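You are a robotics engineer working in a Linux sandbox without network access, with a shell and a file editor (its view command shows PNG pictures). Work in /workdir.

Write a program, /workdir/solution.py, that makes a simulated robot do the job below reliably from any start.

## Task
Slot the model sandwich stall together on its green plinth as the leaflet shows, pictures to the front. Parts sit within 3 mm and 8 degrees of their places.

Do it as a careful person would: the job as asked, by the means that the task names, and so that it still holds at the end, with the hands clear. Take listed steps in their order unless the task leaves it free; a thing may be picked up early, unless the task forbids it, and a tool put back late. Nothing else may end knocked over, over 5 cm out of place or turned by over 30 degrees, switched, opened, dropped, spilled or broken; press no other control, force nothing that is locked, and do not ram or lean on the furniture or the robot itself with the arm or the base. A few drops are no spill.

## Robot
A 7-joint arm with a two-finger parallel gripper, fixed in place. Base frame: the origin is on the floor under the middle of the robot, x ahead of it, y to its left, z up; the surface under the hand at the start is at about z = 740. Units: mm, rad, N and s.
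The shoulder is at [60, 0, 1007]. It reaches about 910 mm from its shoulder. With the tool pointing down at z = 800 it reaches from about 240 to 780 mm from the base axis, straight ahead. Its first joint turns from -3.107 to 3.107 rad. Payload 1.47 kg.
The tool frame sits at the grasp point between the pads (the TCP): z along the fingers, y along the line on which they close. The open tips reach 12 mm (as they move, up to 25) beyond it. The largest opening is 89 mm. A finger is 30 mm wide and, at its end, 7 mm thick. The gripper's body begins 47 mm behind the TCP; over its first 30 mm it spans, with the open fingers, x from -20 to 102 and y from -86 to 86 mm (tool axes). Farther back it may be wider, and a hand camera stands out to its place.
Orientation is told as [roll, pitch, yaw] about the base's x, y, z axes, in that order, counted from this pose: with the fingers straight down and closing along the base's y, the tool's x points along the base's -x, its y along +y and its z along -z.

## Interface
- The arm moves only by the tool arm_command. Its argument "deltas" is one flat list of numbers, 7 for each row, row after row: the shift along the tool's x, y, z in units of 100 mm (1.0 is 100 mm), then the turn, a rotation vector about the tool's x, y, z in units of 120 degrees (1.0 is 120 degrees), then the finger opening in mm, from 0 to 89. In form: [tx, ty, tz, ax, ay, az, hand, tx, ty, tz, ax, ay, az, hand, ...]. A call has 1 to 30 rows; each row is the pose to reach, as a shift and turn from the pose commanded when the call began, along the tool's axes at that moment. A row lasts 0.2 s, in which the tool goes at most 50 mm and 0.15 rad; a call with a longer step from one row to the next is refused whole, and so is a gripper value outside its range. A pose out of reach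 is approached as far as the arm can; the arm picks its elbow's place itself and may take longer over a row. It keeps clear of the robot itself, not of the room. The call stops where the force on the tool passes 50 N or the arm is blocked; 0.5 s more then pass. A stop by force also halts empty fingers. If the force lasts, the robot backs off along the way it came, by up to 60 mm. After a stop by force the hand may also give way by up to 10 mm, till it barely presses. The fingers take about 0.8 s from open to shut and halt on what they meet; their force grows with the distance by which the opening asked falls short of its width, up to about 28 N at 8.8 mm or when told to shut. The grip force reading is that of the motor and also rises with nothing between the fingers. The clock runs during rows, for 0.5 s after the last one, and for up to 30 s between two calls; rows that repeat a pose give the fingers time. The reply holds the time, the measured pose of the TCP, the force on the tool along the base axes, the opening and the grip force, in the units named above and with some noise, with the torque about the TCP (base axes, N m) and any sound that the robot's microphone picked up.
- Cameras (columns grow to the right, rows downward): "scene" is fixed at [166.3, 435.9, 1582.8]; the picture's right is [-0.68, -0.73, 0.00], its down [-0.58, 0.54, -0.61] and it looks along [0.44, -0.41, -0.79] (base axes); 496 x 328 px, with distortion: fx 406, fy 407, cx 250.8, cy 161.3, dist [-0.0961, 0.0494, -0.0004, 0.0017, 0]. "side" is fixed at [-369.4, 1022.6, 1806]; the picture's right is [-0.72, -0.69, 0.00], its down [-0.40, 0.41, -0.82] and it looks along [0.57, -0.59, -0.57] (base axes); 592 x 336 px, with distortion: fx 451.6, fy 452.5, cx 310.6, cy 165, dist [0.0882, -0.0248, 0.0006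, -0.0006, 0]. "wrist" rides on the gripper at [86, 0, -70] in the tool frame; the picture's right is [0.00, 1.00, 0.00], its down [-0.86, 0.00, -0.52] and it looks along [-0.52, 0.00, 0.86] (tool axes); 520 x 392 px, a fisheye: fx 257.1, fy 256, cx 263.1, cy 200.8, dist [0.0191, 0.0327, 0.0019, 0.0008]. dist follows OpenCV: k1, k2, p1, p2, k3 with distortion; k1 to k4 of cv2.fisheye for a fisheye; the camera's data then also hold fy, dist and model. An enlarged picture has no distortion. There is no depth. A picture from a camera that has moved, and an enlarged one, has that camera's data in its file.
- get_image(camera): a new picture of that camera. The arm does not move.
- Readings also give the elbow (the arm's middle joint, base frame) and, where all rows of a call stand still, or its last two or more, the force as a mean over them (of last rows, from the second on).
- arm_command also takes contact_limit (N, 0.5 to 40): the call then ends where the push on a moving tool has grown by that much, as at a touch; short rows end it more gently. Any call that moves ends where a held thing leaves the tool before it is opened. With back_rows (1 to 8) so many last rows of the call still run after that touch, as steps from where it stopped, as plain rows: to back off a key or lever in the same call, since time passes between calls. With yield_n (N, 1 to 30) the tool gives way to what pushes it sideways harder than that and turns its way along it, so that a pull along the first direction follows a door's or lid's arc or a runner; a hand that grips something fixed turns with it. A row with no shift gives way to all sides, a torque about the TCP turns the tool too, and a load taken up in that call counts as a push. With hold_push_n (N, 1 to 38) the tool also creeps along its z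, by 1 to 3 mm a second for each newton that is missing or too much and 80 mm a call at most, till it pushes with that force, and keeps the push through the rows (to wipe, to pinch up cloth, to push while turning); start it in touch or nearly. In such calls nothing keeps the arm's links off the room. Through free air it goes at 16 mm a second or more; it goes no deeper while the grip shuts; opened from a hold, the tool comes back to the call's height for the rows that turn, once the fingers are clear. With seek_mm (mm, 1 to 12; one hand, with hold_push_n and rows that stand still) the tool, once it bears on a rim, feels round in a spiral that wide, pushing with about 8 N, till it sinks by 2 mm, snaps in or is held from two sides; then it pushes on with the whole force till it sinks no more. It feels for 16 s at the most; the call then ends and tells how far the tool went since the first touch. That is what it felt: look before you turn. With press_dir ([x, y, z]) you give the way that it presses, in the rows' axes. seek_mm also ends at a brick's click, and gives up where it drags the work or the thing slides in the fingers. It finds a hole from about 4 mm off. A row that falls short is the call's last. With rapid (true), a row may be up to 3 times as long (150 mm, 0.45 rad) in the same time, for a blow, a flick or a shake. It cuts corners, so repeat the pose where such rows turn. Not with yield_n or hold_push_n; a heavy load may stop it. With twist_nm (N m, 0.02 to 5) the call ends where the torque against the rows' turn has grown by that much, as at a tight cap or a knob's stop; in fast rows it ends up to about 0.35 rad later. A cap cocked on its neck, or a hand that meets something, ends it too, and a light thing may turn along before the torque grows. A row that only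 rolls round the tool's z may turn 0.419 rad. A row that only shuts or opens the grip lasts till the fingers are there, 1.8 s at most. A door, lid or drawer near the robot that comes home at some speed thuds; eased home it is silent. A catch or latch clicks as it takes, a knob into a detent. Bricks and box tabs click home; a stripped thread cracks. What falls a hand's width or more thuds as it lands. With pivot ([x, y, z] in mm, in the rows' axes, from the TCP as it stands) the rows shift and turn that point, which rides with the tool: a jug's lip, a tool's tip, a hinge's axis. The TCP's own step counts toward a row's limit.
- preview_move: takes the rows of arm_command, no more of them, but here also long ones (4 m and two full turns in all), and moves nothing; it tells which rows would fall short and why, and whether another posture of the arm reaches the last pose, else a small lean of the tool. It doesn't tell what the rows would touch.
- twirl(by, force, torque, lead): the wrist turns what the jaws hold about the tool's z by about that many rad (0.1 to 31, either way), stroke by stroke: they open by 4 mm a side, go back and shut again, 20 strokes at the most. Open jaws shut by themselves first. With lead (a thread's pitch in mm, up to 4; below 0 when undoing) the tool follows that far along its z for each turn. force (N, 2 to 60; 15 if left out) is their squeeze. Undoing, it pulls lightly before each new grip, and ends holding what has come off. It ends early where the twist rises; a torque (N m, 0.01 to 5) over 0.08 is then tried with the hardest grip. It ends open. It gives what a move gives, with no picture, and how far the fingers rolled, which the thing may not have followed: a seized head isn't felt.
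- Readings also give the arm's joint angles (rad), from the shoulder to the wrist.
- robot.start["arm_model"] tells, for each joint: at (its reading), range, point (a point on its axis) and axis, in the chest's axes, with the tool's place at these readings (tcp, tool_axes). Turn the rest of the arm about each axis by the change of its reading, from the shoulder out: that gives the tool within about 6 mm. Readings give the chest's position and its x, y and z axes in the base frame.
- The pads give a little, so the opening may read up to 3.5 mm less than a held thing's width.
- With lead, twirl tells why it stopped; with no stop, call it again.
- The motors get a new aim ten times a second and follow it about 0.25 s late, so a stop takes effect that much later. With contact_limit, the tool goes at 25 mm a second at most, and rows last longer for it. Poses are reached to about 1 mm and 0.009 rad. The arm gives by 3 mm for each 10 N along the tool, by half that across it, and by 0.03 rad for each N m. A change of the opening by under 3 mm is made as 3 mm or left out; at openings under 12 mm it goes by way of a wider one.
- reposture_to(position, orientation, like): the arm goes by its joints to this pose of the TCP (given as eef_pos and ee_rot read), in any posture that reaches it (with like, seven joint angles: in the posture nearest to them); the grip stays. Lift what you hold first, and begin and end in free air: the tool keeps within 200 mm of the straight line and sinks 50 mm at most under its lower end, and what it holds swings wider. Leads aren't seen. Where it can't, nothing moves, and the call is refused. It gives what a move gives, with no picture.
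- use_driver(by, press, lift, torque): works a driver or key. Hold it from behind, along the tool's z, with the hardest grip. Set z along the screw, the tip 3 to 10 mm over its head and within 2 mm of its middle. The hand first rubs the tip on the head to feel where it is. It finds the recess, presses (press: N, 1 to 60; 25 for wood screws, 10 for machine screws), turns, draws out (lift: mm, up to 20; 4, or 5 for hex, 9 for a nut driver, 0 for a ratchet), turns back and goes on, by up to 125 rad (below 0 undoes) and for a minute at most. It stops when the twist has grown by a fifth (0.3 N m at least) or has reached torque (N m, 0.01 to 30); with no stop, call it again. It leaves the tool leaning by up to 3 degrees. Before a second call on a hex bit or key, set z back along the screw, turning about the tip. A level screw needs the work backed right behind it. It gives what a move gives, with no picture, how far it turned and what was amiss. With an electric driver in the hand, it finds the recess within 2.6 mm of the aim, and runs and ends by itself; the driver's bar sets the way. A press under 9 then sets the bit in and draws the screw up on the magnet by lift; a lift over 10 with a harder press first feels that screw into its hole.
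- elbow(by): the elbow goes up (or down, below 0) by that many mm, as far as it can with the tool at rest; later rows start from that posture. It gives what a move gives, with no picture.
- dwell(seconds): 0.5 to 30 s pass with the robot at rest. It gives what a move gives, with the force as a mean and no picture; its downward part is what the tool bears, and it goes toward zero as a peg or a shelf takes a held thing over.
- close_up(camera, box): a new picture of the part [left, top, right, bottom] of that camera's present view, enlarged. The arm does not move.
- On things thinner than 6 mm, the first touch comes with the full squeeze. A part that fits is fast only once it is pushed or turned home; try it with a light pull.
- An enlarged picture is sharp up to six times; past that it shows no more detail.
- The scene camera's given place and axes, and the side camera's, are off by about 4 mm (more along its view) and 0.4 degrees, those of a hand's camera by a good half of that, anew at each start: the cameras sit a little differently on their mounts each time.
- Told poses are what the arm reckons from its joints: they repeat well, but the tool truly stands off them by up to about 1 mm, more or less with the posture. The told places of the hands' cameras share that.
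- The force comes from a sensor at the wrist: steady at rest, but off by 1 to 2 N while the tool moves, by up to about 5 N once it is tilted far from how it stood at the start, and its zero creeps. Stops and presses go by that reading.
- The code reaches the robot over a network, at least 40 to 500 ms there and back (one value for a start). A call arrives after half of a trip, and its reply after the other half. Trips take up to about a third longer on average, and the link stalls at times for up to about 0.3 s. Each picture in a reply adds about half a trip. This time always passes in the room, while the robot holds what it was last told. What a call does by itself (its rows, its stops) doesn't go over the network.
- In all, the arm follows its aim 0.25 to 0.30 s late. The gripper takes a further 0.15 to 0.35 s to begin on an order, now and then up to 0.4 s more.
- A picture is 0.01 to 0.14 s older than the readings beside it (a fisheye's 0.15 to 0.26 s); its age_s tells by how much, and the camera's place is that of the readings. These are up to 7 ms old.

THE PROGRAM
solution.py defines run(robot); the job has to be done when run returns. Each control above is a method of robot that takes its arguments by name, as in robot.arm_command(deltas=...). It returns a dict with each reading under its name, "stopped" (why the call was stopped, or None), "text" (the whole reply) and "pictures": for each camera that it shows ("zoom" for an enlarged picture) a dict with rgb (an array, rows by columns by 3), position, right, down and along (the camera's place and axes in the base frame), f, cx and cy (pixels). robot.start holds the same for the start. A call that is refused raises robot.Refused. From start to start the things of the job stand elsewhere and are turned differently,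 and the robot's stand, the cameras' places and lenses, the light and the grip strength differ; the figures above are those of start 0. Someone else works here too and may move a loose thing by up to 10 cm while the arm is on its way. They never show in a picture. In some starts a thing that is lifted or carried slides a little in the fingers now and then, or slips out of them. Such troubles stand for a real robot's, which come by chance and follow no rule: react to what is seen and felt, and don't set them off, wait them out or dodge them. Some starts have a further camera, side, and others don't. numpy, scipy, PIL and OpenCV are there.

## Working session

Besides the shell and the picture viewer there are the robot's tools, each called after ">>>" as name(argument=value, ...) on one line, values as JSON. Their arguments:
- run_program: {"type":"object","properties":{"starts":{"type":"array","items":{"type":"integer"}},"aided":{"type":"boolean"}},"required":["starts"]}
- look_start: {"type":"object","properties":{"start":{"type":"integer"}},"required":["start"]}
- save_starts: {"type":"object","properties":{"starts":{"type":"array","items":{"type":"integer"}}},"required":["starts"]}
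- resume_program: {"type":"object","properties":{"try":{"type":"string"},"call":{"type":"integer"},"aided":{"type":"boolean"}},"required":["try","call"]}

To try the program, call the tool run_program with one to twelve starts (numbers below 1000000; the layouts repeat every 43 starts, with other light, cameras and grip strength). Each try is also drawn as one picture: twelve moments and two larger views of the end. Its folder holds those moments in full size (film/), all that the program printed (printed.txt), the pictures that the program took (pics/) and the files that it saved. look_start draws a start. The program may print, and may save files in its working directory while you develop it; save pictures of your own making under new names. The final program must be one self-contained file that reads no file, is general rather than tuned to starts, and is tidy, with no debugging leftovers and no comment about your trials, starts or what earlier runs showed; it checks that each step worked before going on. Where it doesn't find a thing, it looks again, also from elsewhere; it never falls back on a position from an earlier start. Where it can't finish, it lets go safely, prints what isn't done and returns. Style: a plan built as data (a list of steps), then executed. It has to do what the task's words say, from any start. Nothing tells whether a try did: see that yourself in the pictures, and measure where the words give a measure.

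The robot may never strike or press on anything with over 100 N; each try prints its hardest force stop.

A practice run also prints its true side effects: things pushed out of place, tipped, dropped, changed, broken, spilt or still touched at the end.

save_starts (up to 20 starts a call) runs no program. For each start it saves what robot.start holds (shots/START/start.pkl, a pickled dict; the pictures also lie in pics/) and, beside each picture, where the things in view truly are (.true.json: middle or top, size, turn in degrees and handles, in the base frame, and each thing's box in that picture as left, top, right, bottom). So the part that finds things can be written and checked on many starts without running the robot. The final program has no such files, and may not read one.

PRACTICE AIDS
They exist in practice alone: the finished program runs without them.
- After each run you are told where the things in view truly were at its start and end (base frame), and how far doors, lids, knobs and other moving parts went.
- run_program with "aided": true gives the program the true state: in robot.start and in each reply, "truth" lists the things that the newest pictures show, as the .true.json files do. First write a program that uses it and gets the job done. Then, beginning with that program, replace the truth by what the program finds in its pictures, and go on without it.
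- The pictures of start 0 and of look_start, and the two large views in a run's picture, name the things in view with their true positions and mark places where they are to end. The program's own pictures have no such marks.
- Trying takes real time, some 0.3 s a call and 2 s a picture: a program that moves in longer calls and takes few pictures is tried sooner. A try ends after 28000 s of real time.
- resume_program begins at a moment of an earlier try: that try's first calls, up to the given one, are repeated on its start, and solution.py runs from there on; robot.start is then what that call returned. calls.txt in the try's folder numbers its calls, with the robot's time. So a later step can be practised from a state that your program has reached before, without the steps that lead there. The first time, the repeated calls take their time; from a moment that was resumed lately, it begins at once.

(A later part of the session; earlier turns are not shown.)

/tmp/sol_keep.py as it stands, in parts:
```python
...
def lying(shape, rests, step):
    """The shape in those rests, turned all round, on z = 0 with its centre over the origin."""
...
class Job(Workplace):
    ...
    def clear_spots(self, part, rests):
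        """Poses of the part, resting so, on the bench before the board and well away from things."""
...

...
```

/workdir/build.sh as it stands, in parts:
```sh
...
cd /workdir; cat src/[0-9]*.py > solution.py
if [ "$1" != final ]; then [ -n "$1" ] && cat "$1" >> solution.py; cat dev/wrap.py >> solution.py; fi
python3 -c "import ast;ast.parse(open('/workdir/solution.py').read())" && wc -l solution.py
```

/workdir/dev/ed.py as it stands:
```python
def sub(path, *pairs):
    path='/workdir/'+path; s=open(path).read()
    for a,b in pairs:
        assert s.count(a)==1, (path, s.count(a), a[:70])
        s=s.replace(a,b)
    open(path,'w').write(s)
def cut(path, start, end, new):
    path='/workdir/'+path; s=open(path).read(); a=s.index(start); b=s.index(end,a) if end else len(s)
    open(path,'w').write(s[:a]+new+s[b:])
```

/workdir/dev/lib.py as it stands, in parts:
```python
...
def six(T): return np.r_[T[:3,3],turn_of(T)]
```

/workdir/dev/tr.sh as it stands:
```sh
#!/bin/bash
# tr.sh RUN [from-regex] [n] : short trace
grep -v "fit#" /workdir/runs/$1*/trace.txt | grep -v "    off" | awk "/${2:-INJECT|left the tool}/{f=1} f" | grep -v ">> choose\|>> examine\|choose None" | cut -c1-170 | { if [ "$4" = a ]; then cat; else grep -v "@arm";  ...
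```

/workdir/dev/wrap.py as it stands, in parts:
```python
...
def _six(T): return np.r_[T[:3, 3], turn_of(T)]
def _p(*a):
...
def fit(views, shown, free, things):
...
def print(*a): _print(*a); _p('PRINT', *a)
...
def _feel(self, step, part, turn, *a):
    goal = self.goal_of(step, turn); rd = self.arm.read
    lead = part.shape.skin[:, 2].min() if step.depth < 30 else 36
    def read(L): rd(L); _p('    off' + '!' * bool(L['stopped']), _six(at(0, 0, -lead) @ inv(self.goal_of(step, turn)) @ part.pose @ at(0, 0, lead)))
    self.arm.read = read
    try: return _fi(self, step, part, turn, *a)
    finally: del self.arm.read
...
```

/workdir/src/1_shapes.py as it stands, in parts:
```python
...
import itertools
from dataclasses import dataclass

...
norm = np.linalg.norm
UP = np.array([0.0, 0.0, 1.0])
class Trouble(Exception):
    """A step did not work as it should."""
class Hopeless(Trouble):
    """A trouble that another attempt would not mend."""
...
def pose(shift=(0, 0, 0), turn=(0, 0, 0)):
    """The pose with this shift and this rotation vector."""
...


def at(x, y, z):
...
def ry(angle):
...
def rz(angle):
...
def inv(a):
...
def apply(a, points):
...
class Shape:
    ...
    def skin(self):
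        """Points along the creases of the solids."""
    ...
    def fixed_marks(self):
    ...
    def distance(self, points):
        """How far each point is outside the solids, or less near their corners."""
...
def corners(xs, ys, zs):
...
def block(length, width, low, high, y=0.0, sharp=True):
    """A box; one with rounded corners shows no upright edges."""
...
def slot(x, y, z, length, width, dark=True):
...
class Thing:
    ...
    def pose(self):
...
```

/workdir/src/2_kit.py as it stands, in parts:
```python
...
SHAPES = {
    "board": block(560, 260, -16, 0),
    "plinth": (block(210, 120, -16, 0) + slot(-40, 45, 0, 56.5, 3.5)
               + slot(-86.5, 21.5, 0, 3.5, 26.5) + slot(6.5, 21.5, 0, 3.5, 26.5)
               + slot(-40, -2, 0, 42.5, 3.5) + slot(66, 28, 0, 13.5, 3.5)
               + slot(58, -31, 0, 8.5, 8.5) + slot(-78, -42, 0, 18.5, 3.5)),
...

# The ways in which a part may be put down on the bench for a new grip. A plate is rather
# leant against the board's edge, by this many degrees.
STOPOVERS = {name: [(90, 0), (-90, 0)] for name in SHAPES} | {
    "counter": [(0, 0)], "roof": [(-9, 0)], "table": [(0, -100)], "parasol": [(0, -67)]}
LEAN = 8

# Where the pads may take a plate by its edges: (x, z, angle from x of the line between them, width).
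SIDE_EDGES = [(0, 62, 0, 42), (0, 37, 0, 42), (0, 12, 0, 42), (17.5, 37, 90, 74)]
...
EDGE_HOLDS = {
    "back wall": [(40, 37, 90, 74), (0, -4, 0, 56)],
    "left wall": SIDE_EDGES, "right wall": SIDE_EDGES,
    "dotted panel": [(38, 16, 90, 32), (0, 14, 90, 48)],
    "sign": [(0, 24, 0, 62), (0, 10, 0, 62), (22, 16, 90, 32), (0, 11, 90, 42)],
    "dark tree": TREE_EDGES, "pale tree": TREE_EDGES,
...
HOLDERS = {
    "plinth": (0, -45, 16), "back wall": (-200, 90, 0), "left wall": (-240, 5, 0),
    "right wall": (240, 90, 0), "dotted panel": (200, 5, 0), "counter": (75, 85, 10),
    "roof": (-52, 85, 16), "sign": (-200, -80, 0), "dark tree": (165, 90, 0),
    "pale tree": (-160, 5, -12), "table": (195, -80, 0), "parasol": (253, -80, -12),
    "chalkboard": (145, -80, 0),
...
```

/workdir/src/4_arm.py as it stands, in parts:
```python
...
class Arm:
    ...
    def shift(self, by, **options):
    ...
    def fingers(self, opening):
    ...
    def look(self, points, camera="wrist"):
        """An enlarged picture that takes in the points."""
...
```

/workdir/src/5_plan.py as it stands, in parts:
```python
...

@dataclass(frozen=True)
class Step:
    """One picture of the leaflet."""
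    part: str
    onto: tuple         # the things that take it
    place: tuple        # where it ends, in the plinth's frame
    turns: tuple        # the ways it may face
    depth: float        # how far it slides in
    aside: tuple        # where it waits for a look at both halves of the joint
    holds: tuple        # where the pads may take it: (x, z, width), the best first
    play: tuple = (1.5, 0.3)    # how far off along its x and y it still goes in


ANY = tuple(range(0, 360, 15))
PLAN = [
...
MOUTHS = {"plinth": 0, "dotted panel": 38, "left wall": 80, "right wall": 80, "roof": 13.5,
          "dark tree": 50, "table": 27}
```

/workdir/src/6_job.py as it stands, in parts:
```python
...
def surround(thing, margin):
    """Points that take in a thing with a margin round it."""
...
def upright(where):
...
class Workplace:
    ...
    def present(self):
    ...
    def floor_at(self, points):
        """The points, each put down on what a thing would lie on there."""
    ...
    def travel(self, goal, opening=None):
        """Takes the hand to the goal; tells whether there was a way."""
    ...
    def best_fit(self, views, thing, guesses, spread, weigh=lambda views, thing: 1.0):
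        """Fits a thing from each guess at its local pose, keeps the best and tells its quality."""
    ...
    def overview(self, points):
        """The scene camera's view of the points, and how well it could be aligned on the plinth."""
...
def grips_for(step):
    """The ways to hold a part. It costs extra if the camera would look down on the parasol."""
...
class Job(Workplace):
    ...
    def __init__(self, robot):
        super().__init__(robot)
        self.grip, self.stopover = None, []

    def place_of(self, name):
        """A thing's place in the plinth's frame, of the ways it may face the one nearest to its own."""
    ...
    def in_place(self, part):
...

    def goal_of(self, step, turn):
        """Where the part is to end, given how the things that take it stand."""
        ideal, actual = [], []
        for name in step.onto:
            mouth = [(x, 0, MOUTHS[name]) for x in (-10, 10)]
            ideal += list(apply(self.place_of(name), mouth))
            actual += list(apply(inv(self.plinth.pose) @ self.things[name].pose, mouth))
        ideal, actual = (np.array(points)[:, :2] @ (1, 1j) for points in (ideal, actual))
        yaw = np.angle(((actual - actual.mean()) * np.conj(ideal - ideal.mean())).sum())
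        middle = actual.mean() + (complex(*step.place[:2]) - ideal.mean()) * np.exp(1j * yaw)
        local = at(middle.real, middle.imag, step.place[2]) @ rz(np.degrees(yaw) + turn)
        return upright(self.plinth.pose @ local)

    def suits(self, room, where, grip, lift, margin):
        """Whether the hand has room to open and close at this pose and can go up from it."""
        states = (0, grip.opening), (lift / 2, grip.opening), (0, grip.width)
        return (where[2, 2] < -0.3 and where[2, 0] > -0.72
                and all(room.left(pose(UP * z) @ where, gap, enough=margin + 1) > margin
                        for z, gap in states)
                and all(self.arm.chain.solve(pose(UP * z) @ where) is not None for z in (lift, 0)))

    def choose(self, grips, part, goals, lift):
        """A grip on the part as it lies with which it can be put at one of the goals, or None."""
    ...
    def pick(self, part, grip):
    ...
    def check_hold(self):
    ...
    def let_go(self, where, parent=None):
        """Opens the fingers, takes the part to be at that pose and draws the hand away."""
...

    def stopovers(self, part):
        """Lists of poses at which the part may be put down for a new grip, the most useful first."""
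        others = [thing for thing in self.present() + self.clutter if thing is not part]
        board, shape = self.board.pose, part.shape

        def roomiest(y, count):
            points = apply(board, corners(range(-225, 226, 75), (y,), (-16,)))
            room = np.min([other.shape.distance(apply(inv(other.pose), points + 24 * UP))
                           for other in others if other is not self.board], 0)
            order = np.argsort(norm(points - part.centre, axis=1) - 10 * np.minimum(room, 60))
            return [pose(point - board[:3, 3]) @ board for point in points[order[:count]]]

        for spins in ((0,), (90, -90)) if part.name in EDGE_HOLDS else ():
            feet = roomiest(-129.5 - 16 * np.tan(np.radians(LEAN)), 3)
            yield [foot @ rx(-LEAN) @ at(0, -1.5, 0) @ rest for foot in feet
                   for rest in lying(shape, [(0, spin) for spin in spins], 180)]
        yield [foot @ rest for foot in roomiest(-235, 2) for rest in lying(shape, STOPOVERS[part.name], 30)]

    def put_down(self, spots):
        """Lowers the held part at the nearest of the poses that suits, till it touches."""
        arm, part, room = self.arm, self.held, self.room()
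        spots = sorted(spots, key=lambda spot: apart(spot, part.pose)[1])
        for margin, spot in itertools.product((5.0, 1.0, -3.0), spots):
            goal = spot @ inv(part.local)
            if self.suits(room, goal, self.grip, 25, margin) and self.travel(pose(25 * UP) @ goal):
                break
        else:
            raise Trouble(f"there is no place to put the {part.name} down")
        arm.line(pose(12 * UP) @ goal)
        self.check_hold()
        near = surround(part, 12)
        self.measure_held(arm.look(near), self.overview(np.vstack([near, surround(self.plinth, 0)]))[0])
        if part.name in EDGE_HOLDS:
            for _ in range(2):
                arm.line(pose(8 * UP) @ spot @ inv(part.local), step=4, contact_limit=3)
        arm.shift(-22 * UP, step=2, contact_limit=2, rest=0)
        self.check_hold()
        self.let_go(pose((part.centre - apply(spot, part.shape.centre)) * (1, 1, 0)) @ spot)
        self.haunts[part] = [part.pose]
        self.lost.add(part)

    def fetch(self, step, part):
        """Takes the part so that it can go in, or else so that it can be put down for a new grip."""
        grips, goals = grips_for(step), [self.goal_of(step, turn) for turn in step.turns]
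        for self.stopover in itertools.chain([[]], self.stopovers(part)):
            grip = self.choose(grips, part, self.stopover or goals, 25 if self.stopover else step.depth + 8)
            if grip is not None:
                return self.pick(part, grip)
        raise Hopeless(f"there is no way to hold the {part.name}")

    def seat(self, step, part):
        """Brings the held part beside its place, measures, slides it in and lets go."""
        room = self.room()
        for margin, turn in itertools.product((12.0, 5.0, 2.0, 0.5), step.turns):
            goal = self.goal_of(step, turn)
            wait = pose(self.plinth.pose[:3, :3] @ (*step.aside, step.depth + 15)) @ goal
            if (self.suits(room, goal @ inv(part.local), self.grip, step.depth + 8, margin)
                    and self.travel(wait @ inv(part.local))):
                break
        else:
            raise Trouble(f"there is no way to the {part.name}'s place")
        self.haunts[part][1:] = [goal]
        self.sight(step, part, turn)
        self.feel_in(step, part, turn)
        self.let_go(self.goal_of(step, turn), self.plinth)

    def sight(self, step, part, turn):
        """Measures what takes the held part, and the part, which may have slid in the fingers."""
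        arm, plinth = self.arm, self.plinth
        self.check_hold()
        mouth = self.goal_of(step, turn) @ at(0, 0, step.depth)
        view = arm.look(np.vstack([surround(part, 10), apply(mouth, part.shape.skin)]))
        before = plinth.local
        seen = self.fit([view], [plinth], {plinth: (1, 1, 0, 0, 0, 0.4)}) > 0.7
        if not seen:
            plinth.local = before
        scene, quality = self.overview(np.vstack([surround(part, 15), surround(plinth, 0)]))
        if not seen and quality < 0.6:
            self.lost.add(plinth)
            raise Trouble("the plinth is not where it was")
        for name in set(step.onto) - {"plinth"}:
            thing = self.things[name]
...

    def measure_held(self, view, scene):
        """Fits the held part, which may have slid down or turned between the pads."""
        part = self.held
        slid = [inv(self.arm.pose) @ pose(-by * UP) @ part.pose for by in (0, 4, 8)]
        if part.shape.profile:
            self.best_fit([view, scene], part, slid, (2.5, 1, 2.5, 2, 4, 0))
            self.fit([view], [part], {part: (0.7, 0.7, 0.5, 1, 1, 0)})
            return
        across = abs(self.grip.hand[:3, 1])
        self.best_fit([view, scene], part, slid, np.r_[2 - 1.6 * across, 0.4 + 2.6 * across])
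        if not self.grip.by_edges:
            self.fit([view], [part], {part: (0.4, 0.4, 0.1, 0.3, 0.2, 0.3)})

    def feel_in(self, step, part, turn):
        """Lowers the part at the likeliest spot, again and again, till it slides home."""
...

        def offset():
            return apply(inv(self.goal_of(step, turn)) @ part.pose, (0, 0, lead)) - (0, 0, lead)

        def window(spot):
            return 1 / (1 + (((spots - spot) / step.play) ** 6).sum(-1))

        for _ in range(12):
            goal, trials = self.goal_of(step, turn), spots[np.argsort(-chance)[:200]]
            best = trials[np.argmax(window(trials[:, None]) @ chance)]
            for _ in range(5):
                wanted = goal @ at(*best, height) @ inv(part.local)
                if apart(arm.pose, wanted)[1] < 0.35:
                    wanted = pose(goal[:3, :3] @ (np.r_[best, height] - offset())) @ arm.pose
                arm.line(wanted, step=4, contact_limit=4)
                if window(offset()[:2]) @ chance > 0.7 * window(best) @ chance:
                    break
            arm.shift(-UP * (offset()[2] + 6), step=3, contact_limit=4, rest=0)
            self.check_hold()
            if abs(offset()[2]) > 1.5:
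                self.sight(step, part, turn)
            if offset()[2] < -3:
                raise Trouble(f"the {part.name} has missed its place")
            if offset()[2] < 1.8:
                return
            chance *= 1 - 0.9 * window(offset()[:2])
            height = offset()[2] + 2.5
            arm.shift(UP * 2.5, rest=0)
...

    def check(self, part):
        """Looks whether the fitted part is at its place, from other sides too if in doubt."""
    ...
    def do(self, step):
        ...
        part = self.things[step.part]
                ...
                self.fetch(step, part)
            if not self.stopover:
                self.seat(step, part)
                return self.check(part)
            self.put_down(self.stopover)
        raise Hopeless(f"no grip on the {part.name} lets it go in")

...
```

View /workdir/m.png

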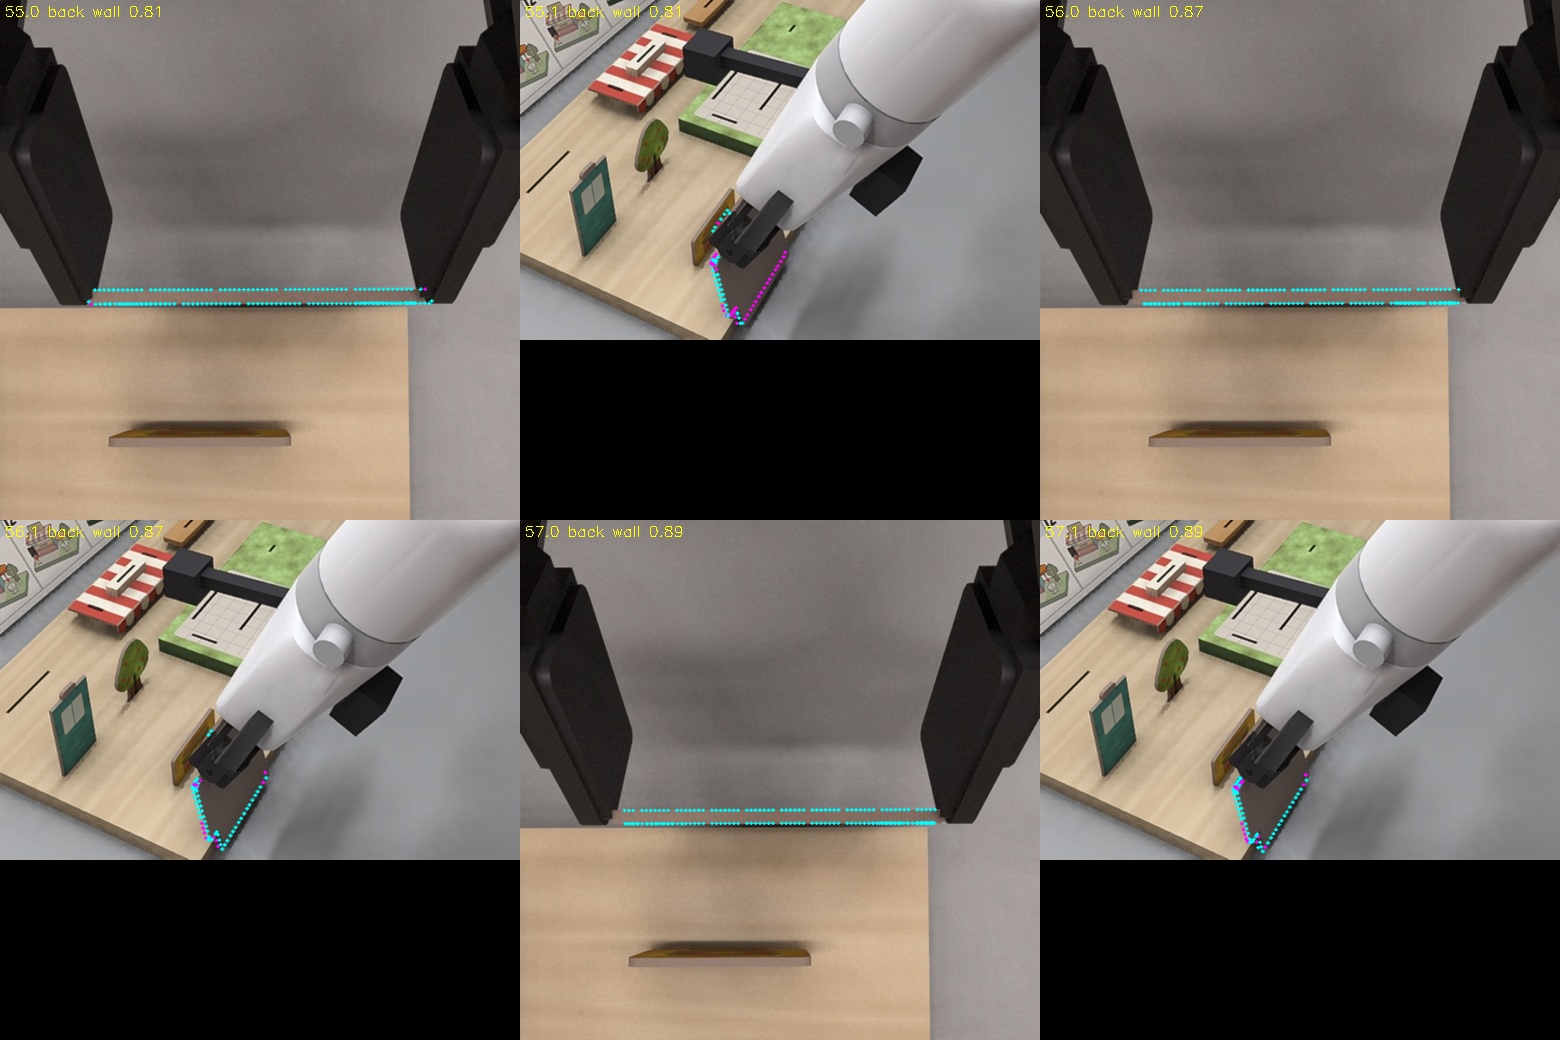

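```bash
cd /workdir/dev; python3 - <<'E'
from ed import *
cut('src/2_kit.py','# The ways in which a part may be put down','# Where the pads may take a plate','''# The ways in which a part may be put down on the bench for a new grip.
STOPOVERS = {name: [(90, 0), (-90, 0)] for name in SHAPES} | {
    "counter": [(0, 0)], "roof": [(-9, 0)], "table": [(0, -100)], "parasol": [(0, -67)]}

''')
sub('src/2_kit.py',('"board": block(560, 260, -16, 0),','"board": block(560, 260, -16, 0) + slot(-200, 90, 0, 56.5, 3.5),'))
sub('src/1_shapes.py',('from dataclasses import dataclass','from dataclasses import dataclass, field'))
sub('src/5_plan.py',
 ('@dataclass(frozen=True)','@dataclass(eq=False)'),
 ('''still goes in
''','''still goes in
    home: tuple = (-3.0, 1.8)   # between which heights over its place it is in
    rest: np.ndarray = field(default_factory=pose)      # its pose there, if not upright
'''),
 ('''"dark tree": 50, "table": 27}''','''"dark tree": 50, "table": 27}


def parkings(name):
    """Steps that stand a plate in the board's longest holder for a new grip, the most useful first."""
    for spin in (0, 90, -90, 78, -78, 102, -102) if name in EDGE_HOLDS else ():
        x, _, z = apply(ry(spin), SHAPES[name].fixed_marks[:, :3]).T
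        sunk = x[z < z.min() + 9.5]
        if np.ptp(sunk) < 56.5:
            rest = at(-(sunk.min() + sunk.max()) / 2, 0, -12 - z.min()) @ ry(spin)
            yield Step(name, ("board",), HOLDERS["back wall"], (0, 180), 12, (0, -9), (), home=(-7, 6), rest=rest)'''),
)
cut('src/6_job.py','    def goal_of(','    def suits(','''    def goal_of(self, step, turn):
        """Where the part is to end, given how the things that take it stand."""
        if step.onto == ("board",):
            return upright(self.board.pose @ at(*step.place) @ rz(turn)) @ step.rest
        ideal, actual = [], []
        for name in step.onto:
            mouth = [(x, 0, MOUTHS[name]) for x in (-10, 10)]
            ideal += list(apply(self.place_of(name), mouth))
            actual += list(apply(inv(self.plinth.pose) @ self.things[name].pose, mouth))
        ideal, actual = (np.array(points)[:, :2] @ (1, 1j) for points in (ideal, actual))
        yaw = np.angle(((actual - actual.mean()) * np.conj(ideal - ideal.mean())).sum())
        middle = actual.mean() + (complex(*step.place[:2]) - ideal.mean()) * np.exp(1j * yaw)
        local = at(middle.real, middle.imag, step.place[2]) @ rz(np.degrees(yaw) + turn)
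        return upright(self.plinth.pose @ local)

''')
cut('src/6_job.py','    def stopovers(','    def put_down(','''    def clear_spots(self, part):
        """Poses of the part on the bench before the board, well away from other things."""
        others = [thing for thing in self.present() + self.clutter if thing is not part]
        points = self.floor_at(apply(self.board.pose, corners(range(-200, 201, 50), (-235,), (0,))))
        room = np.min([other.shape.distance(apply(inv(other.pose), points + 8 * UP)) for other in others], 0)
        order = np.argsort(norm(points - part.centre, axis=1) - 10 * np.minimum(room, 100))
        rests = lying(part.shape, STOPOVERS[part.name], 30)
        return [pose(point) @ rest for point in points[order[:2]] for rest in rests]

''')
cut('src/6_job.py','        if part.name in EDGE_HOLDS:\n            for _ in range(2):','        arm.shift(-22 * UP','')
cut('src/6_job.py','        self.haunts[part] = [part.pose]\n        self.lost.add(part)','    def measure_held(','''
    def fetch(self, step, part):
        """Takes the part so that it can go in, or else so that it can be put down for a new grip."""
        for joint in [step, *parkings(part.name), None]:
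            if joint is None:
                goals, lift = self.clear_spots(part), 25
                self.errand = functools.partial(self.put_down, goals)
            else:
                goals, lift = [self.goal_of(joint, turn) for turn in joint.turns], joint.depth + 8
                self.errand = functools.partial(self.seat, joint, part)
            grip = self.choose(grips_for(step), part, goals, lift)
            if grip is not None:
                return self.pick(part, grip)
        raise Hopeless(f"there is no way to hold the {part.name}")

    def seat(self, step, part):
        """Brings the held part beside its place, measures, slides it in and lets go."""
        room, base = self.room(), self.board if "board" in step.onto else self.plinth
        for margin, turn in itertools.product((12.0, 5.0, 2.0, 0.5), step.turns):
            goal = self.goal_of(step, turn)
            wait = pose(base.pose[:3, :3] @ (*step.aside, step.depth + 15)) @ goal
            if (self.suits(room, goal @ inv(part.local), self.grip, step.depth + 8, margin)
                    and self.travel(wait @ inv(part.local))):
                break
        else:
            raise Trouble(f"there is no way to the {part.name}'s place")
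        self.haunts[part][1:] = [goal]
        self.sight(step, part, turn)
        self.feel_in(step, part, turn)
        self.let_go(self.goal_of(step, turn), base)

    def sight(self, step, part, turn):
        """Measures what takes the held part, and the part, which may have slid in the fingers."""
        arm, plinth = self.arm, self.plinth
        self.check_hold()
        mouth = pose(step.depth * UP) @ self.goal_of(step, turn)
        view = arm.look(np.vstack([surround(part, 10), apply(mouth, part.shape.skin)]))
        before = plinth.local
        seen = self.fit([view], [plinth], {plinth: (1, 1, 0, 0, 0, 0.4)}) > 0.7
        if not seen:
            plinth.local = before
        scene, quality = self.overview(np.vstack([surround(part, 15), surround(plinth, 0)]))
        if not seen and quality < 0.6 and "board" not in step.onto:
            self.lost.add(plinth)
            raise Trouble("the plinth is not where it was")
        for name in set(step.onto) - {"plinth"}:
            thing = self.things[name]
            tilt = min(0.4, 28 / thing.shape.radius)
            self.fit([view], [thing], {thing: (0.4, 0.4, 0.1, tilt, tilt / 2, tilt)})
        self.measure_held(view, scene)

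''')
sub('src/6_job.py',
 ("        self.grip, self.stopover = None, []\n","        self.grip, self.errand = None, None\n"),
 ('''        self.best_fit([view, scene], part, slid, np.r_[2 - 1.6 * across, 0.4 + 2.6 * across])
''','''        spread = np.r_[2 - 1.6 * across, 0.4 + 2.6 * across]
        self.best_fit([view, scene], part, slid, np.maximum(spread, 1.5 * self.grip.by_edges))
'''),
 ('''        lead = part.shape.skin[:, 2].min() if step.depth < 30 else 36
''','''        skin = apply(step.rest, part.shape.skin)
        lead = skin[skin[:, 2] < skin[:, 2].min() + 0.5].mean(0) if step.depth < 30 else 36 * UP
'''),
 ('''            return apply(inv(self.goal_of(step, turn)) @ part.pose, (0, 0, lead)) - (0, 0, lead)
''','''            return apply(step.rest @ inv(self.goal_of(step, turn)) @ part.pose @ inv(step.rest), lead) - lead
'''),
 ('''            goal, trials = self.goal_of(step, turn), spots[np.argsort(-chance)[:200]]
''','''            goal, trials = self.goal_of(step, turn) @ inv(step.rest), spots[np.argsort(-chance)[:200]]
'''),
 ("wanted = goal @ at(*best, height) @ inv(part.local)","wanted = goal @ at(*best, height) @ step.rest @ inv(part.local)"),
 ("arm.shift(-UP * (offset()[2] + 6), step=3","arm.shift(-UP * (offset()[2] + 3 - step.home[0]), step=3"),
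 ('''            if abs(offset()[2]) > 1.5:
                self.sight(step, part, turn)
            if offset()[2] < -3:
''','''            if abs(offset()[2]) > 0.85 * step.home[1]:
                self.sight(step, part, turn)
            if offset()[2] < step.home[0]:
'''),
 ("            if offset()[2] < 1.8:\n","            if offset()[2] < step.home[1]:\n"),
 ('''            if not self.stopover:
                self.seat(step, part)
                return self.check(part)
            self.put_down(self.stopover)
''','''            self.errand()
            if self.in_place(part):
                return self.check(part)
            self.haunts[part] = [part.pose]
            self.lost.add(part)
'''),
)
cut('dev/wrap.py','    goal = self.goal_of(step, turn); rd','    self.arm.read = read','''    rd = self.arm.read; skin = apply(step.rest, part.shape.skin)
    lead = skin[skin[:, 2] < skin[:, 2].min() + 0.5].mean(0) if step.depth < 30 else 36 * UP
    def read(L): rd(L); _p('    off' + '!' * bool(L['stopped']), _six(pose(-lead) @ step.rest @ inv(self.goal_of(step, turn)) @ part.pose @ inv(step.rest) @ pose(lead)))
''')
E
python3 - <<'E'
from lib import *
for n in EDGE_HOLDS: print(n,[six(s.rest)[[0,2,4]].round().tolist() for s in parkings(n)])
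E
cd ..; ./build.sh dev/x.py
```

```text
back wall [[0.0, -2.0, 0.0], [-31.0, 35.0, 78.0], [31.0, 35.0, -78.0], [-41.0, 50.0, 102.0], [41.0, 50.0, -102.0]]
left wall [[0.0, -2.0, 0.0], [-47.0, 24.0, 102.0], [47.0, 24.0, -102.0]]
right wall [[0.0, -2.0, 0.0], [-47.0, 24.0, 102.0], [47.0, 24.0, -102.0]]
dotted panel [[0.0, -2.0, 0.0], [-16.0, 36.0, 90.0], [16.0, 36.0, -90.0], [-25.0, 35.0, 78.0], [25.0, 35.0, -78.0], [-7.0, 42.0, 102.0], [7.0, 42.0, -102.0]]
sign [[0.0, -2.0, 0.0], [-16.0, 19.0, 90.0], [16.0, 19.0, -90.0], [-21.0, 17.0, 78.0], [21.0, 17.0, -78.0], [-11.0, 24.0, 102.0], [11.0, 24.0, -102.0]]
dark tree [[0.0, -2.0, 0.0], [-46.0, 12.0, 90.0], [46.0, 12.0, -90.0], [-46.0, 20.0, 102.0], [46.0, 20.0, -102.0]]
pale tree [[0.0, -12.0, 0.0], [-46.0, 12.0, 90.0], [46.0, 12.0, -90.0], [-46.0, 20.0, 102.0], [46.0, 20.0, -102.0]]
chalkboard [[0.0, -2.0, 0.0], [-15.0, 2.0, 90.0], [15.0, 2.0, -90.0], [-16.0, 2.0, 78.0], [16.0, 2.0, -78.0], [-18.0, 10.0, 102.0], [18.0, 10.0, -102.0]]
1940 solution.py
```

>>> run_program(starts=[4,10,16], aided=true)

```text
start 4: the program ran to its end; ended at 401 s after 150 calls; force stops 0; side effects: none; picture: runs/028_start4/film.png
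truly, at the start (base frame, mm): stall back wall middle [685.0, 215.0, 788.0], turned -90.0 degrees; stall side wall middle [600.0, 255.0, 791.0], turned -90.0 degrees; stall side wall middle [685.0, -225.0, 791.0], turned -90.0 degrees; dotted stall panel middle [600.0, -185.0, 770.0], turned -90.0 degrees; model chalkboard middle [515.0, -130.0, 771.0], turned -90.0 degrees; dark tree half middle [685.0, -150.0, 787.0], turned -90.0 degrees; stall counter middle [680.0, -60.0, 769.0], turned -90.0 degrees; striped stall roof middle [679.0, 67.0, 774.0], turned -90.0 degrees; stall sign middle [515.0, 215.0, 767.0], turned -90.0 degrees; pale tree half middle [600.0, 175.0, 780.0], turned -90.0 degrees; model table middle [515.0, -180.0, 764.0], turned -90.0 degrees; model parasol middle [515.0, -238.0, 783.0], turned -90.0 degrees
truly, at the end (base frame, mm): stall back wall middle [599.0, 55.0, 804.0], turned -91.0 degrees; stall side wall middle [361.0, 217.0, 741.0], turned -120.0 degrees; stall side wall middle [685.0, -225.0, 791.0], turned -90.0 degrees; dotted stall panel middle [600.0, -185.0, 770.0], turned -90.0 degrees; model chalkboard middle [515.0, -130.0, 771.0], turned -90.0 degrees; dark tree half middle [685.0, -150.0, 787.0], turned -90.0 degrees; stall counter middle [680.0, -60.0, 769.0], turned -90.0 degrees; striped stall roof middle [680.0, 68.0, 774.0], turned -86.0 degrees; stall sign middle [514.0, 215.0, 767.0], turned -90.0 degrees; pale tree half middle [600.0, 175.0, 780.0], turned -90.0 degrees; model table middle [515.0, -180.0, 764.0], turned -90.0 degrees; model parasol middle [515.0, -238.0, 783.0], turned -90.0 degrees; stall plinth middle [553.0, 16.0, 764.0], turned -91.0 degrees; stall parts board middle [595.0, 15.0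, 756.0], turned -90.0 degrees; stall leaflet middle [871.0, -22.0, 873.0], turned -89.0 degrees
Trouble: the arm stopped on its way (dropped for practice).
Trouble: the arm stopped on its way (dropped for practice).
Trouble: there is no place to put the left wall down.
Trouble: there is no way to the left wall's place.
Trouble: there is no way to the left wall's place.
Trouble: there is no way to the left wall's place.
Trouble: there is no way to the left wall's place.
FAILED left wall
calls 150 time 400.4 pics 40 cpu 101

start 10: the program ran to its end; ended at 325 s after 135 calls; force stops 0; side effects: none; picture: runs/028_start10/film.png
truly, at the start (base frame, mm): stall back wall middle [735.0, 265.0, 788.0], turned -90.0 degrees; stall side wall middle [650.0, 305.0, 791.0], turned -90.0 degrees; stall side wall middle [735.0, -175.0, 791.0], turned -90.0 degrees; dotted stall panel middle [650.0, -135.0, 770.0], turned -90.0 degrees; model chalkboard middle [565.0, -80.0, 771.0], turned -90.0 degrees; dark tree half middle [735.0, -100.0, 787.0], turned -90.0 degrees; stall counter middle [730.0, -10.0, 769.0], turned -90.0 degrees; striped stall roof middle [729.0, 117.0, 774.0], turned -90.0 degrees; stall sign middle [565.0, 265.0, 767.0], turned -90.0 degrees; pale tree half middle [650.0, 225.0, 780.0], turned -90.0 degrees; model table middle [565.0, -130.0, 764.0], turned -90.0 degrees; model parasol middle [565.0, -188.0, 783.0], turned -90.0 degrees; stall plinth middle [600.0, 65.0, 764.0], turned -90.0 degrees
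truly, at the end (base frame, mm): stall back wall middle [645.0, 105.0, 804.0], turned 90.0 degrees; stall side wall middle [637.0, 233.0, 795.0], turned -113.0 degrees; stall side wall middle [735.0, -175.0, 791.0], turned -90.0 degrees; dotted stall panel middle [650.0, -135.0, 770.0], turned -90.0 degrees; model chalkboard middle [565.0, -80.0, 771.0], turned -90.0 degrees; dark tree half middle [735.0, -100.0, 787.0], turned -90.0 degrees; stall counter middle [730.0, -10.0, 769.0], turned -90.0 degrees; striped stall roof middle [729.0, 117.0, 774.0], turned -90.0 degrees; stall sign middle [565.0, 265.0, 767.0], turned -90.0 degrees; pale tree half middle [651.0, 225.0, 780.0], turned -90.0 degrees; model table middle [565.0, -130.0, 764.0], turned -90.0 degrees; model parasol middle [565.0, -188.0, 783.0], turned -90.0 degrees; stall plinth middle [600.0, 65.0, 764.0], turned -90.0 degrees; stall parts board middle [645.0, 65.0, 756.0], turned -90.0 degrees; stall leaflet middle [903.0, 46.0, 873.0], turned -90.0 degrees
Trouble: the arm stopped on its way (dropped for practice).
Trouble: the arm stopped on its way (dropped for practice).
Trouble: there is no way to the left wall's place.
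Trouble: there is no way to the left wall's place.
Trouble: there is no way to the left wall's place.
Trouble: there is no way to the left wall's place.
Trouble: there is no way to the left wall's place.
FAILED left wall
calls 135 time 324.9 pics 34 cpu 54

start 16: the program ran to its end; ended at 493 s after 218 calls; force stops 0; side effects: none; picture: runs/028_start16/film.png
truly, at the start (base frame, mm): stall back wall middle [685.0, 215.0, 788.0], turned -90.0 degrees; stall side wall middle [600.0, 255.0, 791.0], turned -90.0 degrees; stall side wall middle [685.0, -225.0, 791.0], turned -90.0 degrees; dotted stall panel middle [600.0, -185.0, 770.0], turned -90.0 degrees; model chalkboard middle [515.0, -130.0, 771.0], turned -90.0 degrees; dark tree half middle [685.0, -150.0, 787.0], turned -90.0 degrees; stall counter middle [680.0, -60.0, 769.0], turned -90.0 degrees; striped stall roof middle [679.0, 67.0, 774.0], turned -90.0 degrees; stall sign middle [515.0, 215.0, 767.0], turned -90.0 degrees; pale tree half middle [600.0, 175.0, 780.0], turned -90.0 degrees; model table middle [515.0, -180.0, 764.0], turned -90.0 degrees; model parasol middle [515.0, -238.0, 783.0], turned -90.0 degrees; stall plinth middle [550.0, 15.0, 764.0], turned -90.0 degrees; stall parts board middle [595.0, 15.0, 756.0], turned -90.0 degrees
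truly, at the end (base frame, mm): stall back wall middle [601.0, 39.0, 804.0], turned -92.0 degrees; stall side wall middle [578.0, 57.0, 773.0], turned 178.0 degrees; stall side wall middle [685.0, -225.0, 791.0], turned -90.0 degrees; dotted stall panel middle [600.0, -185.0, 770.0], turned -90.0 degrees; model chalkboard middle [515.0, -130.0, 771.0], turned -90.0 degrees; dark tree half middle [685.0, -150.0, 787.0], turned -90.0 degrees; stall counter middle [680.0, -60.0, 769.0], turned -90.0 degrees; striped stall roof middle [680.0, 67.0, 774.0], turned -90.0 degrees; stall sign middle [515.0, 215.0, 767.0], turned -90.0 degrees; pale tree half middle [600.0, 175.0, 780.0], turned -90.0 degrees; model table middle [515.0, -180.0, 764.0], turned -90.0 degrees; model parasol middle [514.0, -235.0, 782.0], turned -90.0 degrees; stall plinth middle [554.0, 0.0, 764.0], turned -92.0 degrees; stall parts board middle [595.0, 15.0, 756.0], turned -90.0 degrees; stall leaflet middle [857.0, -32.0, 873.0], turned -92.0 degrees
Trouble: the arm stopped on its way (dropped for practice).
Trouble: the back wall does not go in.
Trouble: the arm stopped on its way (dropped for practice).
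Trouble: the fingers did not close on the left wall.
Trouble: there is no way to hold the left wall.
FAILED left wall
calls 218 time 492.5 pics 70 cpu 84
```

```bash
cd /workdir; for s in 10 4; do dev/tr.sh 028_start$s INJECT 400 | grep -v "TRUTH.*right\|>> find\|<< examine\|>> recover" | cut -c1-130 | head -48; done
```

```text
[33 80] INJECT DROP back wall [638.46 105.63 837.23]
[34 81] PRINT Trouble: the arm stopped on its way (dropped for practice).
[42 101]     PATTERN back wall 12 [0.01 0.89]
[42 101]     PATTERN back wall 13 [0.02 0.89]
[43 101] << find (array([586.27,  98.14, 774.15]), 90, []) cpu 10.4
[43 101] << choose (array([ 42.99,  26.58,  37.  , -84.92,  35.18, -35.18]), 74) cpu 0.3
[43 101] >> pick back wall
[51 124] >> seat back wall
[52 125] @elb 1 by=200 [582.   52.7 818.3] [ -0.2  44.5 -89.9] F [ 0.  -0.4  0.4] g 74.0 28.0 j3 0.274  out of reach, approached a
[55 134]    TRUTH back wall* true[726. 265. 823.] y88.0 t78 err[-0.9 -1.1  2.4]
[56 134]    TRUTH back wall* true[726. 265. 823.] y88.0 t78 err[-0.9 -0.8  1.8]
[61 142]    TRUTH back wall* true[736. 265. 809.] y87.0 t78 err[ 0.9 -1.7  1. ]
[62 142]    TRUTH back wall* true[736. 265. 809.] y87.0 t78 err[ 1.  -2.   1.1]
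[68 150]    TRUTH back wall* true[735. 265. 809.] y91.0 t78 err[ 1.  -1.9  0.9]
[69 150]    TRUTH back wall* true[735. 265. 809.] y91.0 t78 err[ 0.8 -2.1  1. ]
[72 155]    let go: off [ 1.63 -0.1   1.26 -0.24 -0.05  0.27]
[77 172]     PATTERN back wall 22 [0.06 0.03]
[77 172] << find (array([732.97, 265.56, 798.44]), 76, []) cpu 2.3
[77 172] << choose (array([-12.02,   0.  ,  72.02,   0.  , -45.  ,   0.  ]), 3) cpu 0.4
[77 172] >> pick back wall
[84 192] >> seat back wall
[86 200]    TRUTH back wall* true[635. 106. 829.] y90.0 t0 err[-0.1 -1.5  0.8]
[87 200]    TRUTH back wall* true[635. 106. 829.] y90.0 t0 err[-0.5 -1.2  0.6]
[89 205]    let go: off [-0.65  0.23  0.56  0.1   0.   -0.12]
[91 210] >> check back wall
[93 210] << choose (array([-0.,  0., 80.,  0., -0.,  0.]), 3) cpu 0.4
[93 210] >> pick left wall
[99 224] >> seat left wall
[101 232] INJECT DROP left wall [631.26 224.89 879.85]
[102 234] PRINT Trouble: the arm stopped on its way (dropped for practice).
[112 260]     PATTERN left wall 30 [0.24 0.36]
[112 260]     PATTERN left wall 31 [0.21 0.04]
[112 260]     PATTERN left wall 32 [0.22 0.34]
[112 260] << find (array([640.3 , 229.82, 798.91]), 28, []) cpu 15.2
[112 260] << choose (array([  0.  , -29.94,  72.64,  29.75, -29.75,  86.39]), 42) cpu 1.1
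[112 260] >> pick left wall
[120 290] >> seat left wall
[120 290] PRINT Trouble: there is no way to the left wall's place.
[122 294] >> seat left wall
[122 294] PRINT Trouble: there is no way to the left wall's place.
[124 298] >> seat left wall
[124 298] PRINT Trouble: there is no way to the left wall's place.
[126 302] >> seat left wall
[126 302] PRINT Trouble: there is no way to the left wall's place.
[128 306] >> seat left wall
[128 306] PRINT Trouble: there is no way to the left wall's place.
[130 310] PRINT FAILED left wall
[132 315]    let go: off [0. 0. 0. 0. 0. 0.]
[30 70] INJECT DROP back wall [618.36  86.38 846.58]
[31 72] PRINT Trouble: the arm stopped on its way (dropped for practice).
[41 98]     PATTERN back wall 12 [0.02 0.96]
[41 98]     PATTERN back wall 13 [0.02 0.86]
[41 98]     PATTERN back wall 14 [0.02 0.74]
[42 98] << find (array([644.01, 158.23, 768.04]), 91, []) cpu 17.0
[42 98] << choose (array([ 42.99,  26.58,  37.  ,  41.77, 100.84, 100.84]), 74) cpu 0.2
[42 98] >> pick back wall
[49 121] >> seat back wall
[52 135]    TRUTH back wall* true[675. 214. 824.] y86.0 t78 err[-0.   1.3  0.4]
[53 135]    TRUTH back wall* true[675. 214. 824.] y86.0 t78 err[-0.3  0.7  0.9]
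[60 146]    TRUTH back wall* true[685. 215. 809.] y86.0 t78 err[ 1.2 -0.2 -1.6]
[61 146]    TRUTH back wall* true[685. 215. 809.] y86.0 t78 err[ 1.1 -0.1 -1.5]
[65 154]    let go: off [-0.53 -0.43  0.44 -0.25 -0.15  0.09]
[68 160] @elb 1 by=200 [638.2 224.7 872. ] [  16.5   45.4 -168.4] F [ 0.   0.3 -1. ] g 86.1 0.1 j3 -0.387  out of reach, approache
[72 173]     PATTERN back wall 21 [0.04 0.01]
[72 173]     PATTERN back wall 22 [0.31 0.37]
[72 173] << find (array([684.48, 216.2 , 796.64]), 76, []) cpu 4.4
[72 173] << choose (array([ 9.75,  0.  , 73.93,  0.  , 35.  ,  0.  ]), 3) cpu 0.3
[72 173] >> pick back wall
[78 190] >> seat back wall
[81 201]    TRUTH back wall* true[587.  54. 828.] y-90.0 t0 err[-0.9  1.4 -0.2]
[82 201]    TRUTH back wall* true[587.  54. 828.] y-90.0 t0 err[-0.3  1.   0.2]
[85 209]    let go: off [-0.12  0.01  0.98 -0.24 -0.1   0.1 ]
[87 214] >> check back wall
[89 214] << choose (array([-0.,  0., 80.,  0., -0.,  0.]), 3) cpu 0.2
[89 214] >> pick left wall
[95 229] >> seat left wall
[96 234] INJECT DROP left wall [595.02 213.22 872.54]
[97 236] PRINT Trouble: the arm stopped on its way (dropped for practice).
[105 255]     PATTERN left wall 29 [0.27 0.86]
[105 255]     PATTERN left wall 30 [0.25 0.79]
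[105 255]     PATTERN left wall 31 [0.26 0.84]
[106 255] << find (array([546.7 , 252.25, 756.78]), 90, [(array([722., 440.]), 39)]) cpu 10.9
[106 255] << choose (array([  0.  , -28.55,  12.  ,  69.28, -69.28,  69.28]), 42) cpu 0.8
[106 255] >> pick left wall
[114 281] >> put_down 
[114 281] PRINT Trouble: there is no place to put the left wall down.
[116 315] >> put_down 
[119 320]    TRUTH left wall* true[359. 215. 754.] y-120.0 t90 err[ 1.2 -0.3 -1. ]
[120 320]    TRUTH left wall* true[359. 215. 754.] y-120.0 t90 err[ 1.3 -0.6 -0.8]
[121 324]    let go: off [-0.17 -0.87  0.   -0.23  0.27 -0.28]
[127 339]     PATTERN left wall 36 [0.28 0.88]
[127 339]     PATTERN left wall 37 [0.27 0.88]
[128 339] << find (array([359.44, 214.89, 740.85]), 90, [(array([722., 440.]), 39), (array([179., 250.]), 42), (array([177., 382.]
[128 339] << choose (array([  0.  , -31.05,  69.46,  35.18, -35.18,  84.92]), 42) cpu 0.5
[128 339] >> pick left wall
[136 362] >> seat left wall
```

```bash
cd /workdir; dev/tr.sh 028_start16 INJECT 400 | grep -v "TRUTH.*right\|>> find\|<< examine\|>> recover" | awk '!(/TRUTH/ && (n++%3))' | cut -c1-170 | head -56
```

```text
[33 88] INJECT DROP back wall [585.43  55.34 842.13]
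[34 90] PRINT Trouble: the arm stopped on its way (dropped for practice).
[42 111]     PATTERN back wall 12 [0.01 0.89]
[42 111]     PATTERN back wall 13 [0.02 0.9 ]
[43 111] << find (array([590.83,  93.12, 773.7 ]), 90, []) cpu 9.9
[43 111] << choose (array([ 42.99,  26.58,  37.  ,  41.77, 100.84, 100.84]), 74) cpu 0.3
[43 111] >> pick back wall
[51 135] >> seat back wall
[54 145]    TRUTH back wall* true[675. 216. 825.] y92.0 t79 err[ 0.2 -0.3 -0.4]
[60 153]    TRUTH back wall* true[686. 215. 810.] y89.0 t78 err[0.3 0.5 0.1]
[64 162]    let go: off [-1.16 -0.76 -0.81 -0.12 -0.01 -0.  ]
[70 180]     PATTERN back wall 20 [0.06 0.  ]
[70 180]     PATTERN back wall 21 [0.31 0.36]
[70 180] << find (array([685.34, 217.05, 798.94]), 77, []) cpu 4.4
[70 180] << choose (array([ 9.75,  0.  , 73.93,  0.  , 35.  ,  0.  ]), 3) cpu 0.3
[70 180] >> pick back wall
[76 198] >> seat back wall
[84 218]    TRUTH back wall* true[596.  53. 814.] y-90.0 t1 err[0.2 2.4 0.8]; parasol true[ 514. -236.  783.] y-90.0 t2 err[ 3.6 -2.4  0.3]
[90 224]    TRUTH back wall* true[596.  55. 814.] y-90.0 t1 err[-0.   1.7  1.4]; parasol true[ 514. -236.  783.] y-90.0 t2 err[ 3.6 -2.4  0.3]
[103 243]    TRUTH back wall* true[596.  53. 814.] y-90.0 t1 err[-0.   2.   0.9]; parasol true[ 514. -236.  783.] y-90.0 t2 err[ 3.6 -2.4  0.3]
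[113 255]    TRUTH back wall* true[595.  53. 814.] y-90.0 t1 err[0.4 2.2 0.6]; parasol true[ 514. -236.  783.] y-90.0 t2 err[ 3.6 -2.4  0.3]
[124 271]    TRUTH back wall* true[595.  53. 813.] y-90.0 t1 err[0.8 2.2 1.2]; parasol true[ 514. -236.  783.] y-90.0 t2 err[ 3.6 -2.4  0.3]
[130 277]    TRUTH back wall* true[596.  52. 814.] y-90.0 t1 err[0.1 2.3 1.1]; parasol true[ 514. -236.  783.] y-90.0 t2 err[ 3.6 -2.4  0.3]
[140 291]    TRUTH back wall* true[596.  53. 814.] y-90.0 t1 err[-0.3  1.5  0.6]; parasol true[ 514. -236.  783.] y-90.0 t2 err[ 3.6 -2.4  0.3]
[146 297]    TRUTH back wall* true[595.  52. 814.] y-90.0 t1 err[0.2 1.5 0.7]; parasol true[ 514. -236.  783.] y-90.0 t2 err[ 3.6 -2.4  0.3]
[152 306] PRINT Trouble: the back wall does not go in.
[154 311] >> seat back wall
[155 313] @elb 1 by=200 [596.6  43.7 889.3] [  0.7  35.4 -89.9] F [-0.4 -0.4  0.3] g 2.7 25.0 j3 0.63  out of reach, approached as far as the arm can: row 1
[157 318]    TRUTH back wall* true[587.  52. 828.] y-90.0 t1 err[-0.7  1.6  0.4]; parasol true[ 514. -236.  783.] y-90.0 t2 err[ 3.6 -2.4  0.3]
[162 324]    TRUTH back wall* true[595.  53. 812.] y-90.0 t0 err[0.5 2.3 0.8]; parasol true[ 514. -236.  783.] y-90.0 t2 err[ 3.6 -2.4  0.3]
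[167 331]    let go: off [-1.05 -0.76  0.35 -0.25  0.32  0.17]
[169 338] >> check back wall
[170 338]    TRUTH parasol true[ 514. -236.  782.] y-90.0 t2 err[ 3.6 -2.4  1.3]
[171 338] << choose (array([-0.,  0., 80.,  0., -0.,  0.]), 3) cpu 0.3
[171 338] >> pick left wall
[177 355] >> seat left wall
[179 367] INJECT DROP left wall [568.82 112.87 868.15]
[180 369] PRINT Trouble: the arm stopped on its way (dropped for practice).
[188 392]     PATTERN left wall 59 [0.26 0.89]
[188 392]     PATTERN left wall 60 [0.07 0.31]
[189 392]    TRUTH parasol true[ 514. -235.  782.] y-90.0 t4 err[ 3.6 -3.4  1.3]
[189 392] << find (array([566.69,  97.27, 773.39]), 90, []) cpu 10.1
[189 392] << choose (array([  20.49,  -26.58,   37.  ,  -41.77,  100.84, -100.84]), 74) cpu 0.8
[189 392] >> pick left wall
[197 419] PRINT Trouble: the fingers did not close on the left wall.
[213 476]     PATTERN left wall 67 [0.22 0.7 ]
[213 476]     PATTERN left wall 68 [0. 0.]
[214 476] << find (array([578.88,  57.83, 774.17]), 90, []) cpu 21.9
[214 476] PRINT Trouble: there is no way to hold the left wall.
[217 488] PRINT FAILED left wall
[218 492] PRINT calls 218 time 492.5 pics 70 cpu 84
```

```bash
cd /workdir/dev; grep "^\[19[0-7] " ../runs/028_start16/trace.txt | cut -c1-150; grep "^\[84 " ../runs/028_start16/trace.txt | grep "fit#" | cut -c1-150;  python3 rv.py 028_start16 4 400 $(grep "fit#" ../runs/028_start16/trace.txt | grep "^\[84 " | sed 's/.*fit#\([0-9]*\).*/\1/' | sed -n '3p' | awk '{print $1".0", $1".1"}' ) $(grep "fit#" ../runs/028_start16/trace.txt | grep "^\[70 " | sed 's/.*fit#\([0-9]*\).*/\1/' | sed -n '1p' | awk '{print $1".0", $1".1"}' ) v59 v60 v62 v67
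```

```text
[190 405] @arm 30 [567.1  83.4 872.7] [ 14.3 -48.6 -33.3] F [ 0.5 -0.7  0. ] g 85.5 0.0 j3 0.023  
[191 407] @arm 7 [518.6  99.5 829.1] [  0.5 -44.8  -5.1] F [-0.3 -0.3  0.3] g 85.5 0.1 j3 0.035  
[192 407]    TRUTH parasol true[ 514. -235.  782.] y-90.0 t4 err[ 3.6 -3.4  1.3]
[192 407]   fit#157 v[62] q=0.97 left wall:[ 0.22  0.   -0.33  0.11 -0.    0.07]
[193 411] @arm 5 cont=5 [542.3  97.6 802.8] [ -0.1 -45.1  -4.7] F [-0.2 -0.2 -0.1] g 85.5 0.1 j3 0.051  
[194 412] @arm 3 cont=5 [545.6  97.3 800.4] [ -0.7 -45.3  -4.8] F [ 0.  -0.8  0.2] g 85.5 0.0 j3 0.047  
[195 415] @arm 10 cont=2 [545.5  97.9 791.7] [ -0.8 -45.3  -4.7] F [-0.9 -0.1  0.4] g 85.5 0.4 j3 0.056 stopped in row 8: the force on the tool change
[196 416] @arm 3 [543.5  98.  793.9] [ -0.7 -45.3  -4.8] F [-0.3 -0.8  0. ] g 85.5 0.1 j3 0.056  
[197 419] @arm 4 [544.8  99.1 800. ] [ -0.6 -45.7  -4.5] F [-1.7  3.3  5.5] g 0.0 17.6 j3 0.054 stopped in row 4: the held thing left the tool; the co
[197 419] PRINT Trouble: the fingers did not close on the left wall.
[197 419] >> recover
[84 218]   fit#56 v[25] q=1.00 plinth:[-0.05  0.31  0.    0.    0.   -0.06]
```

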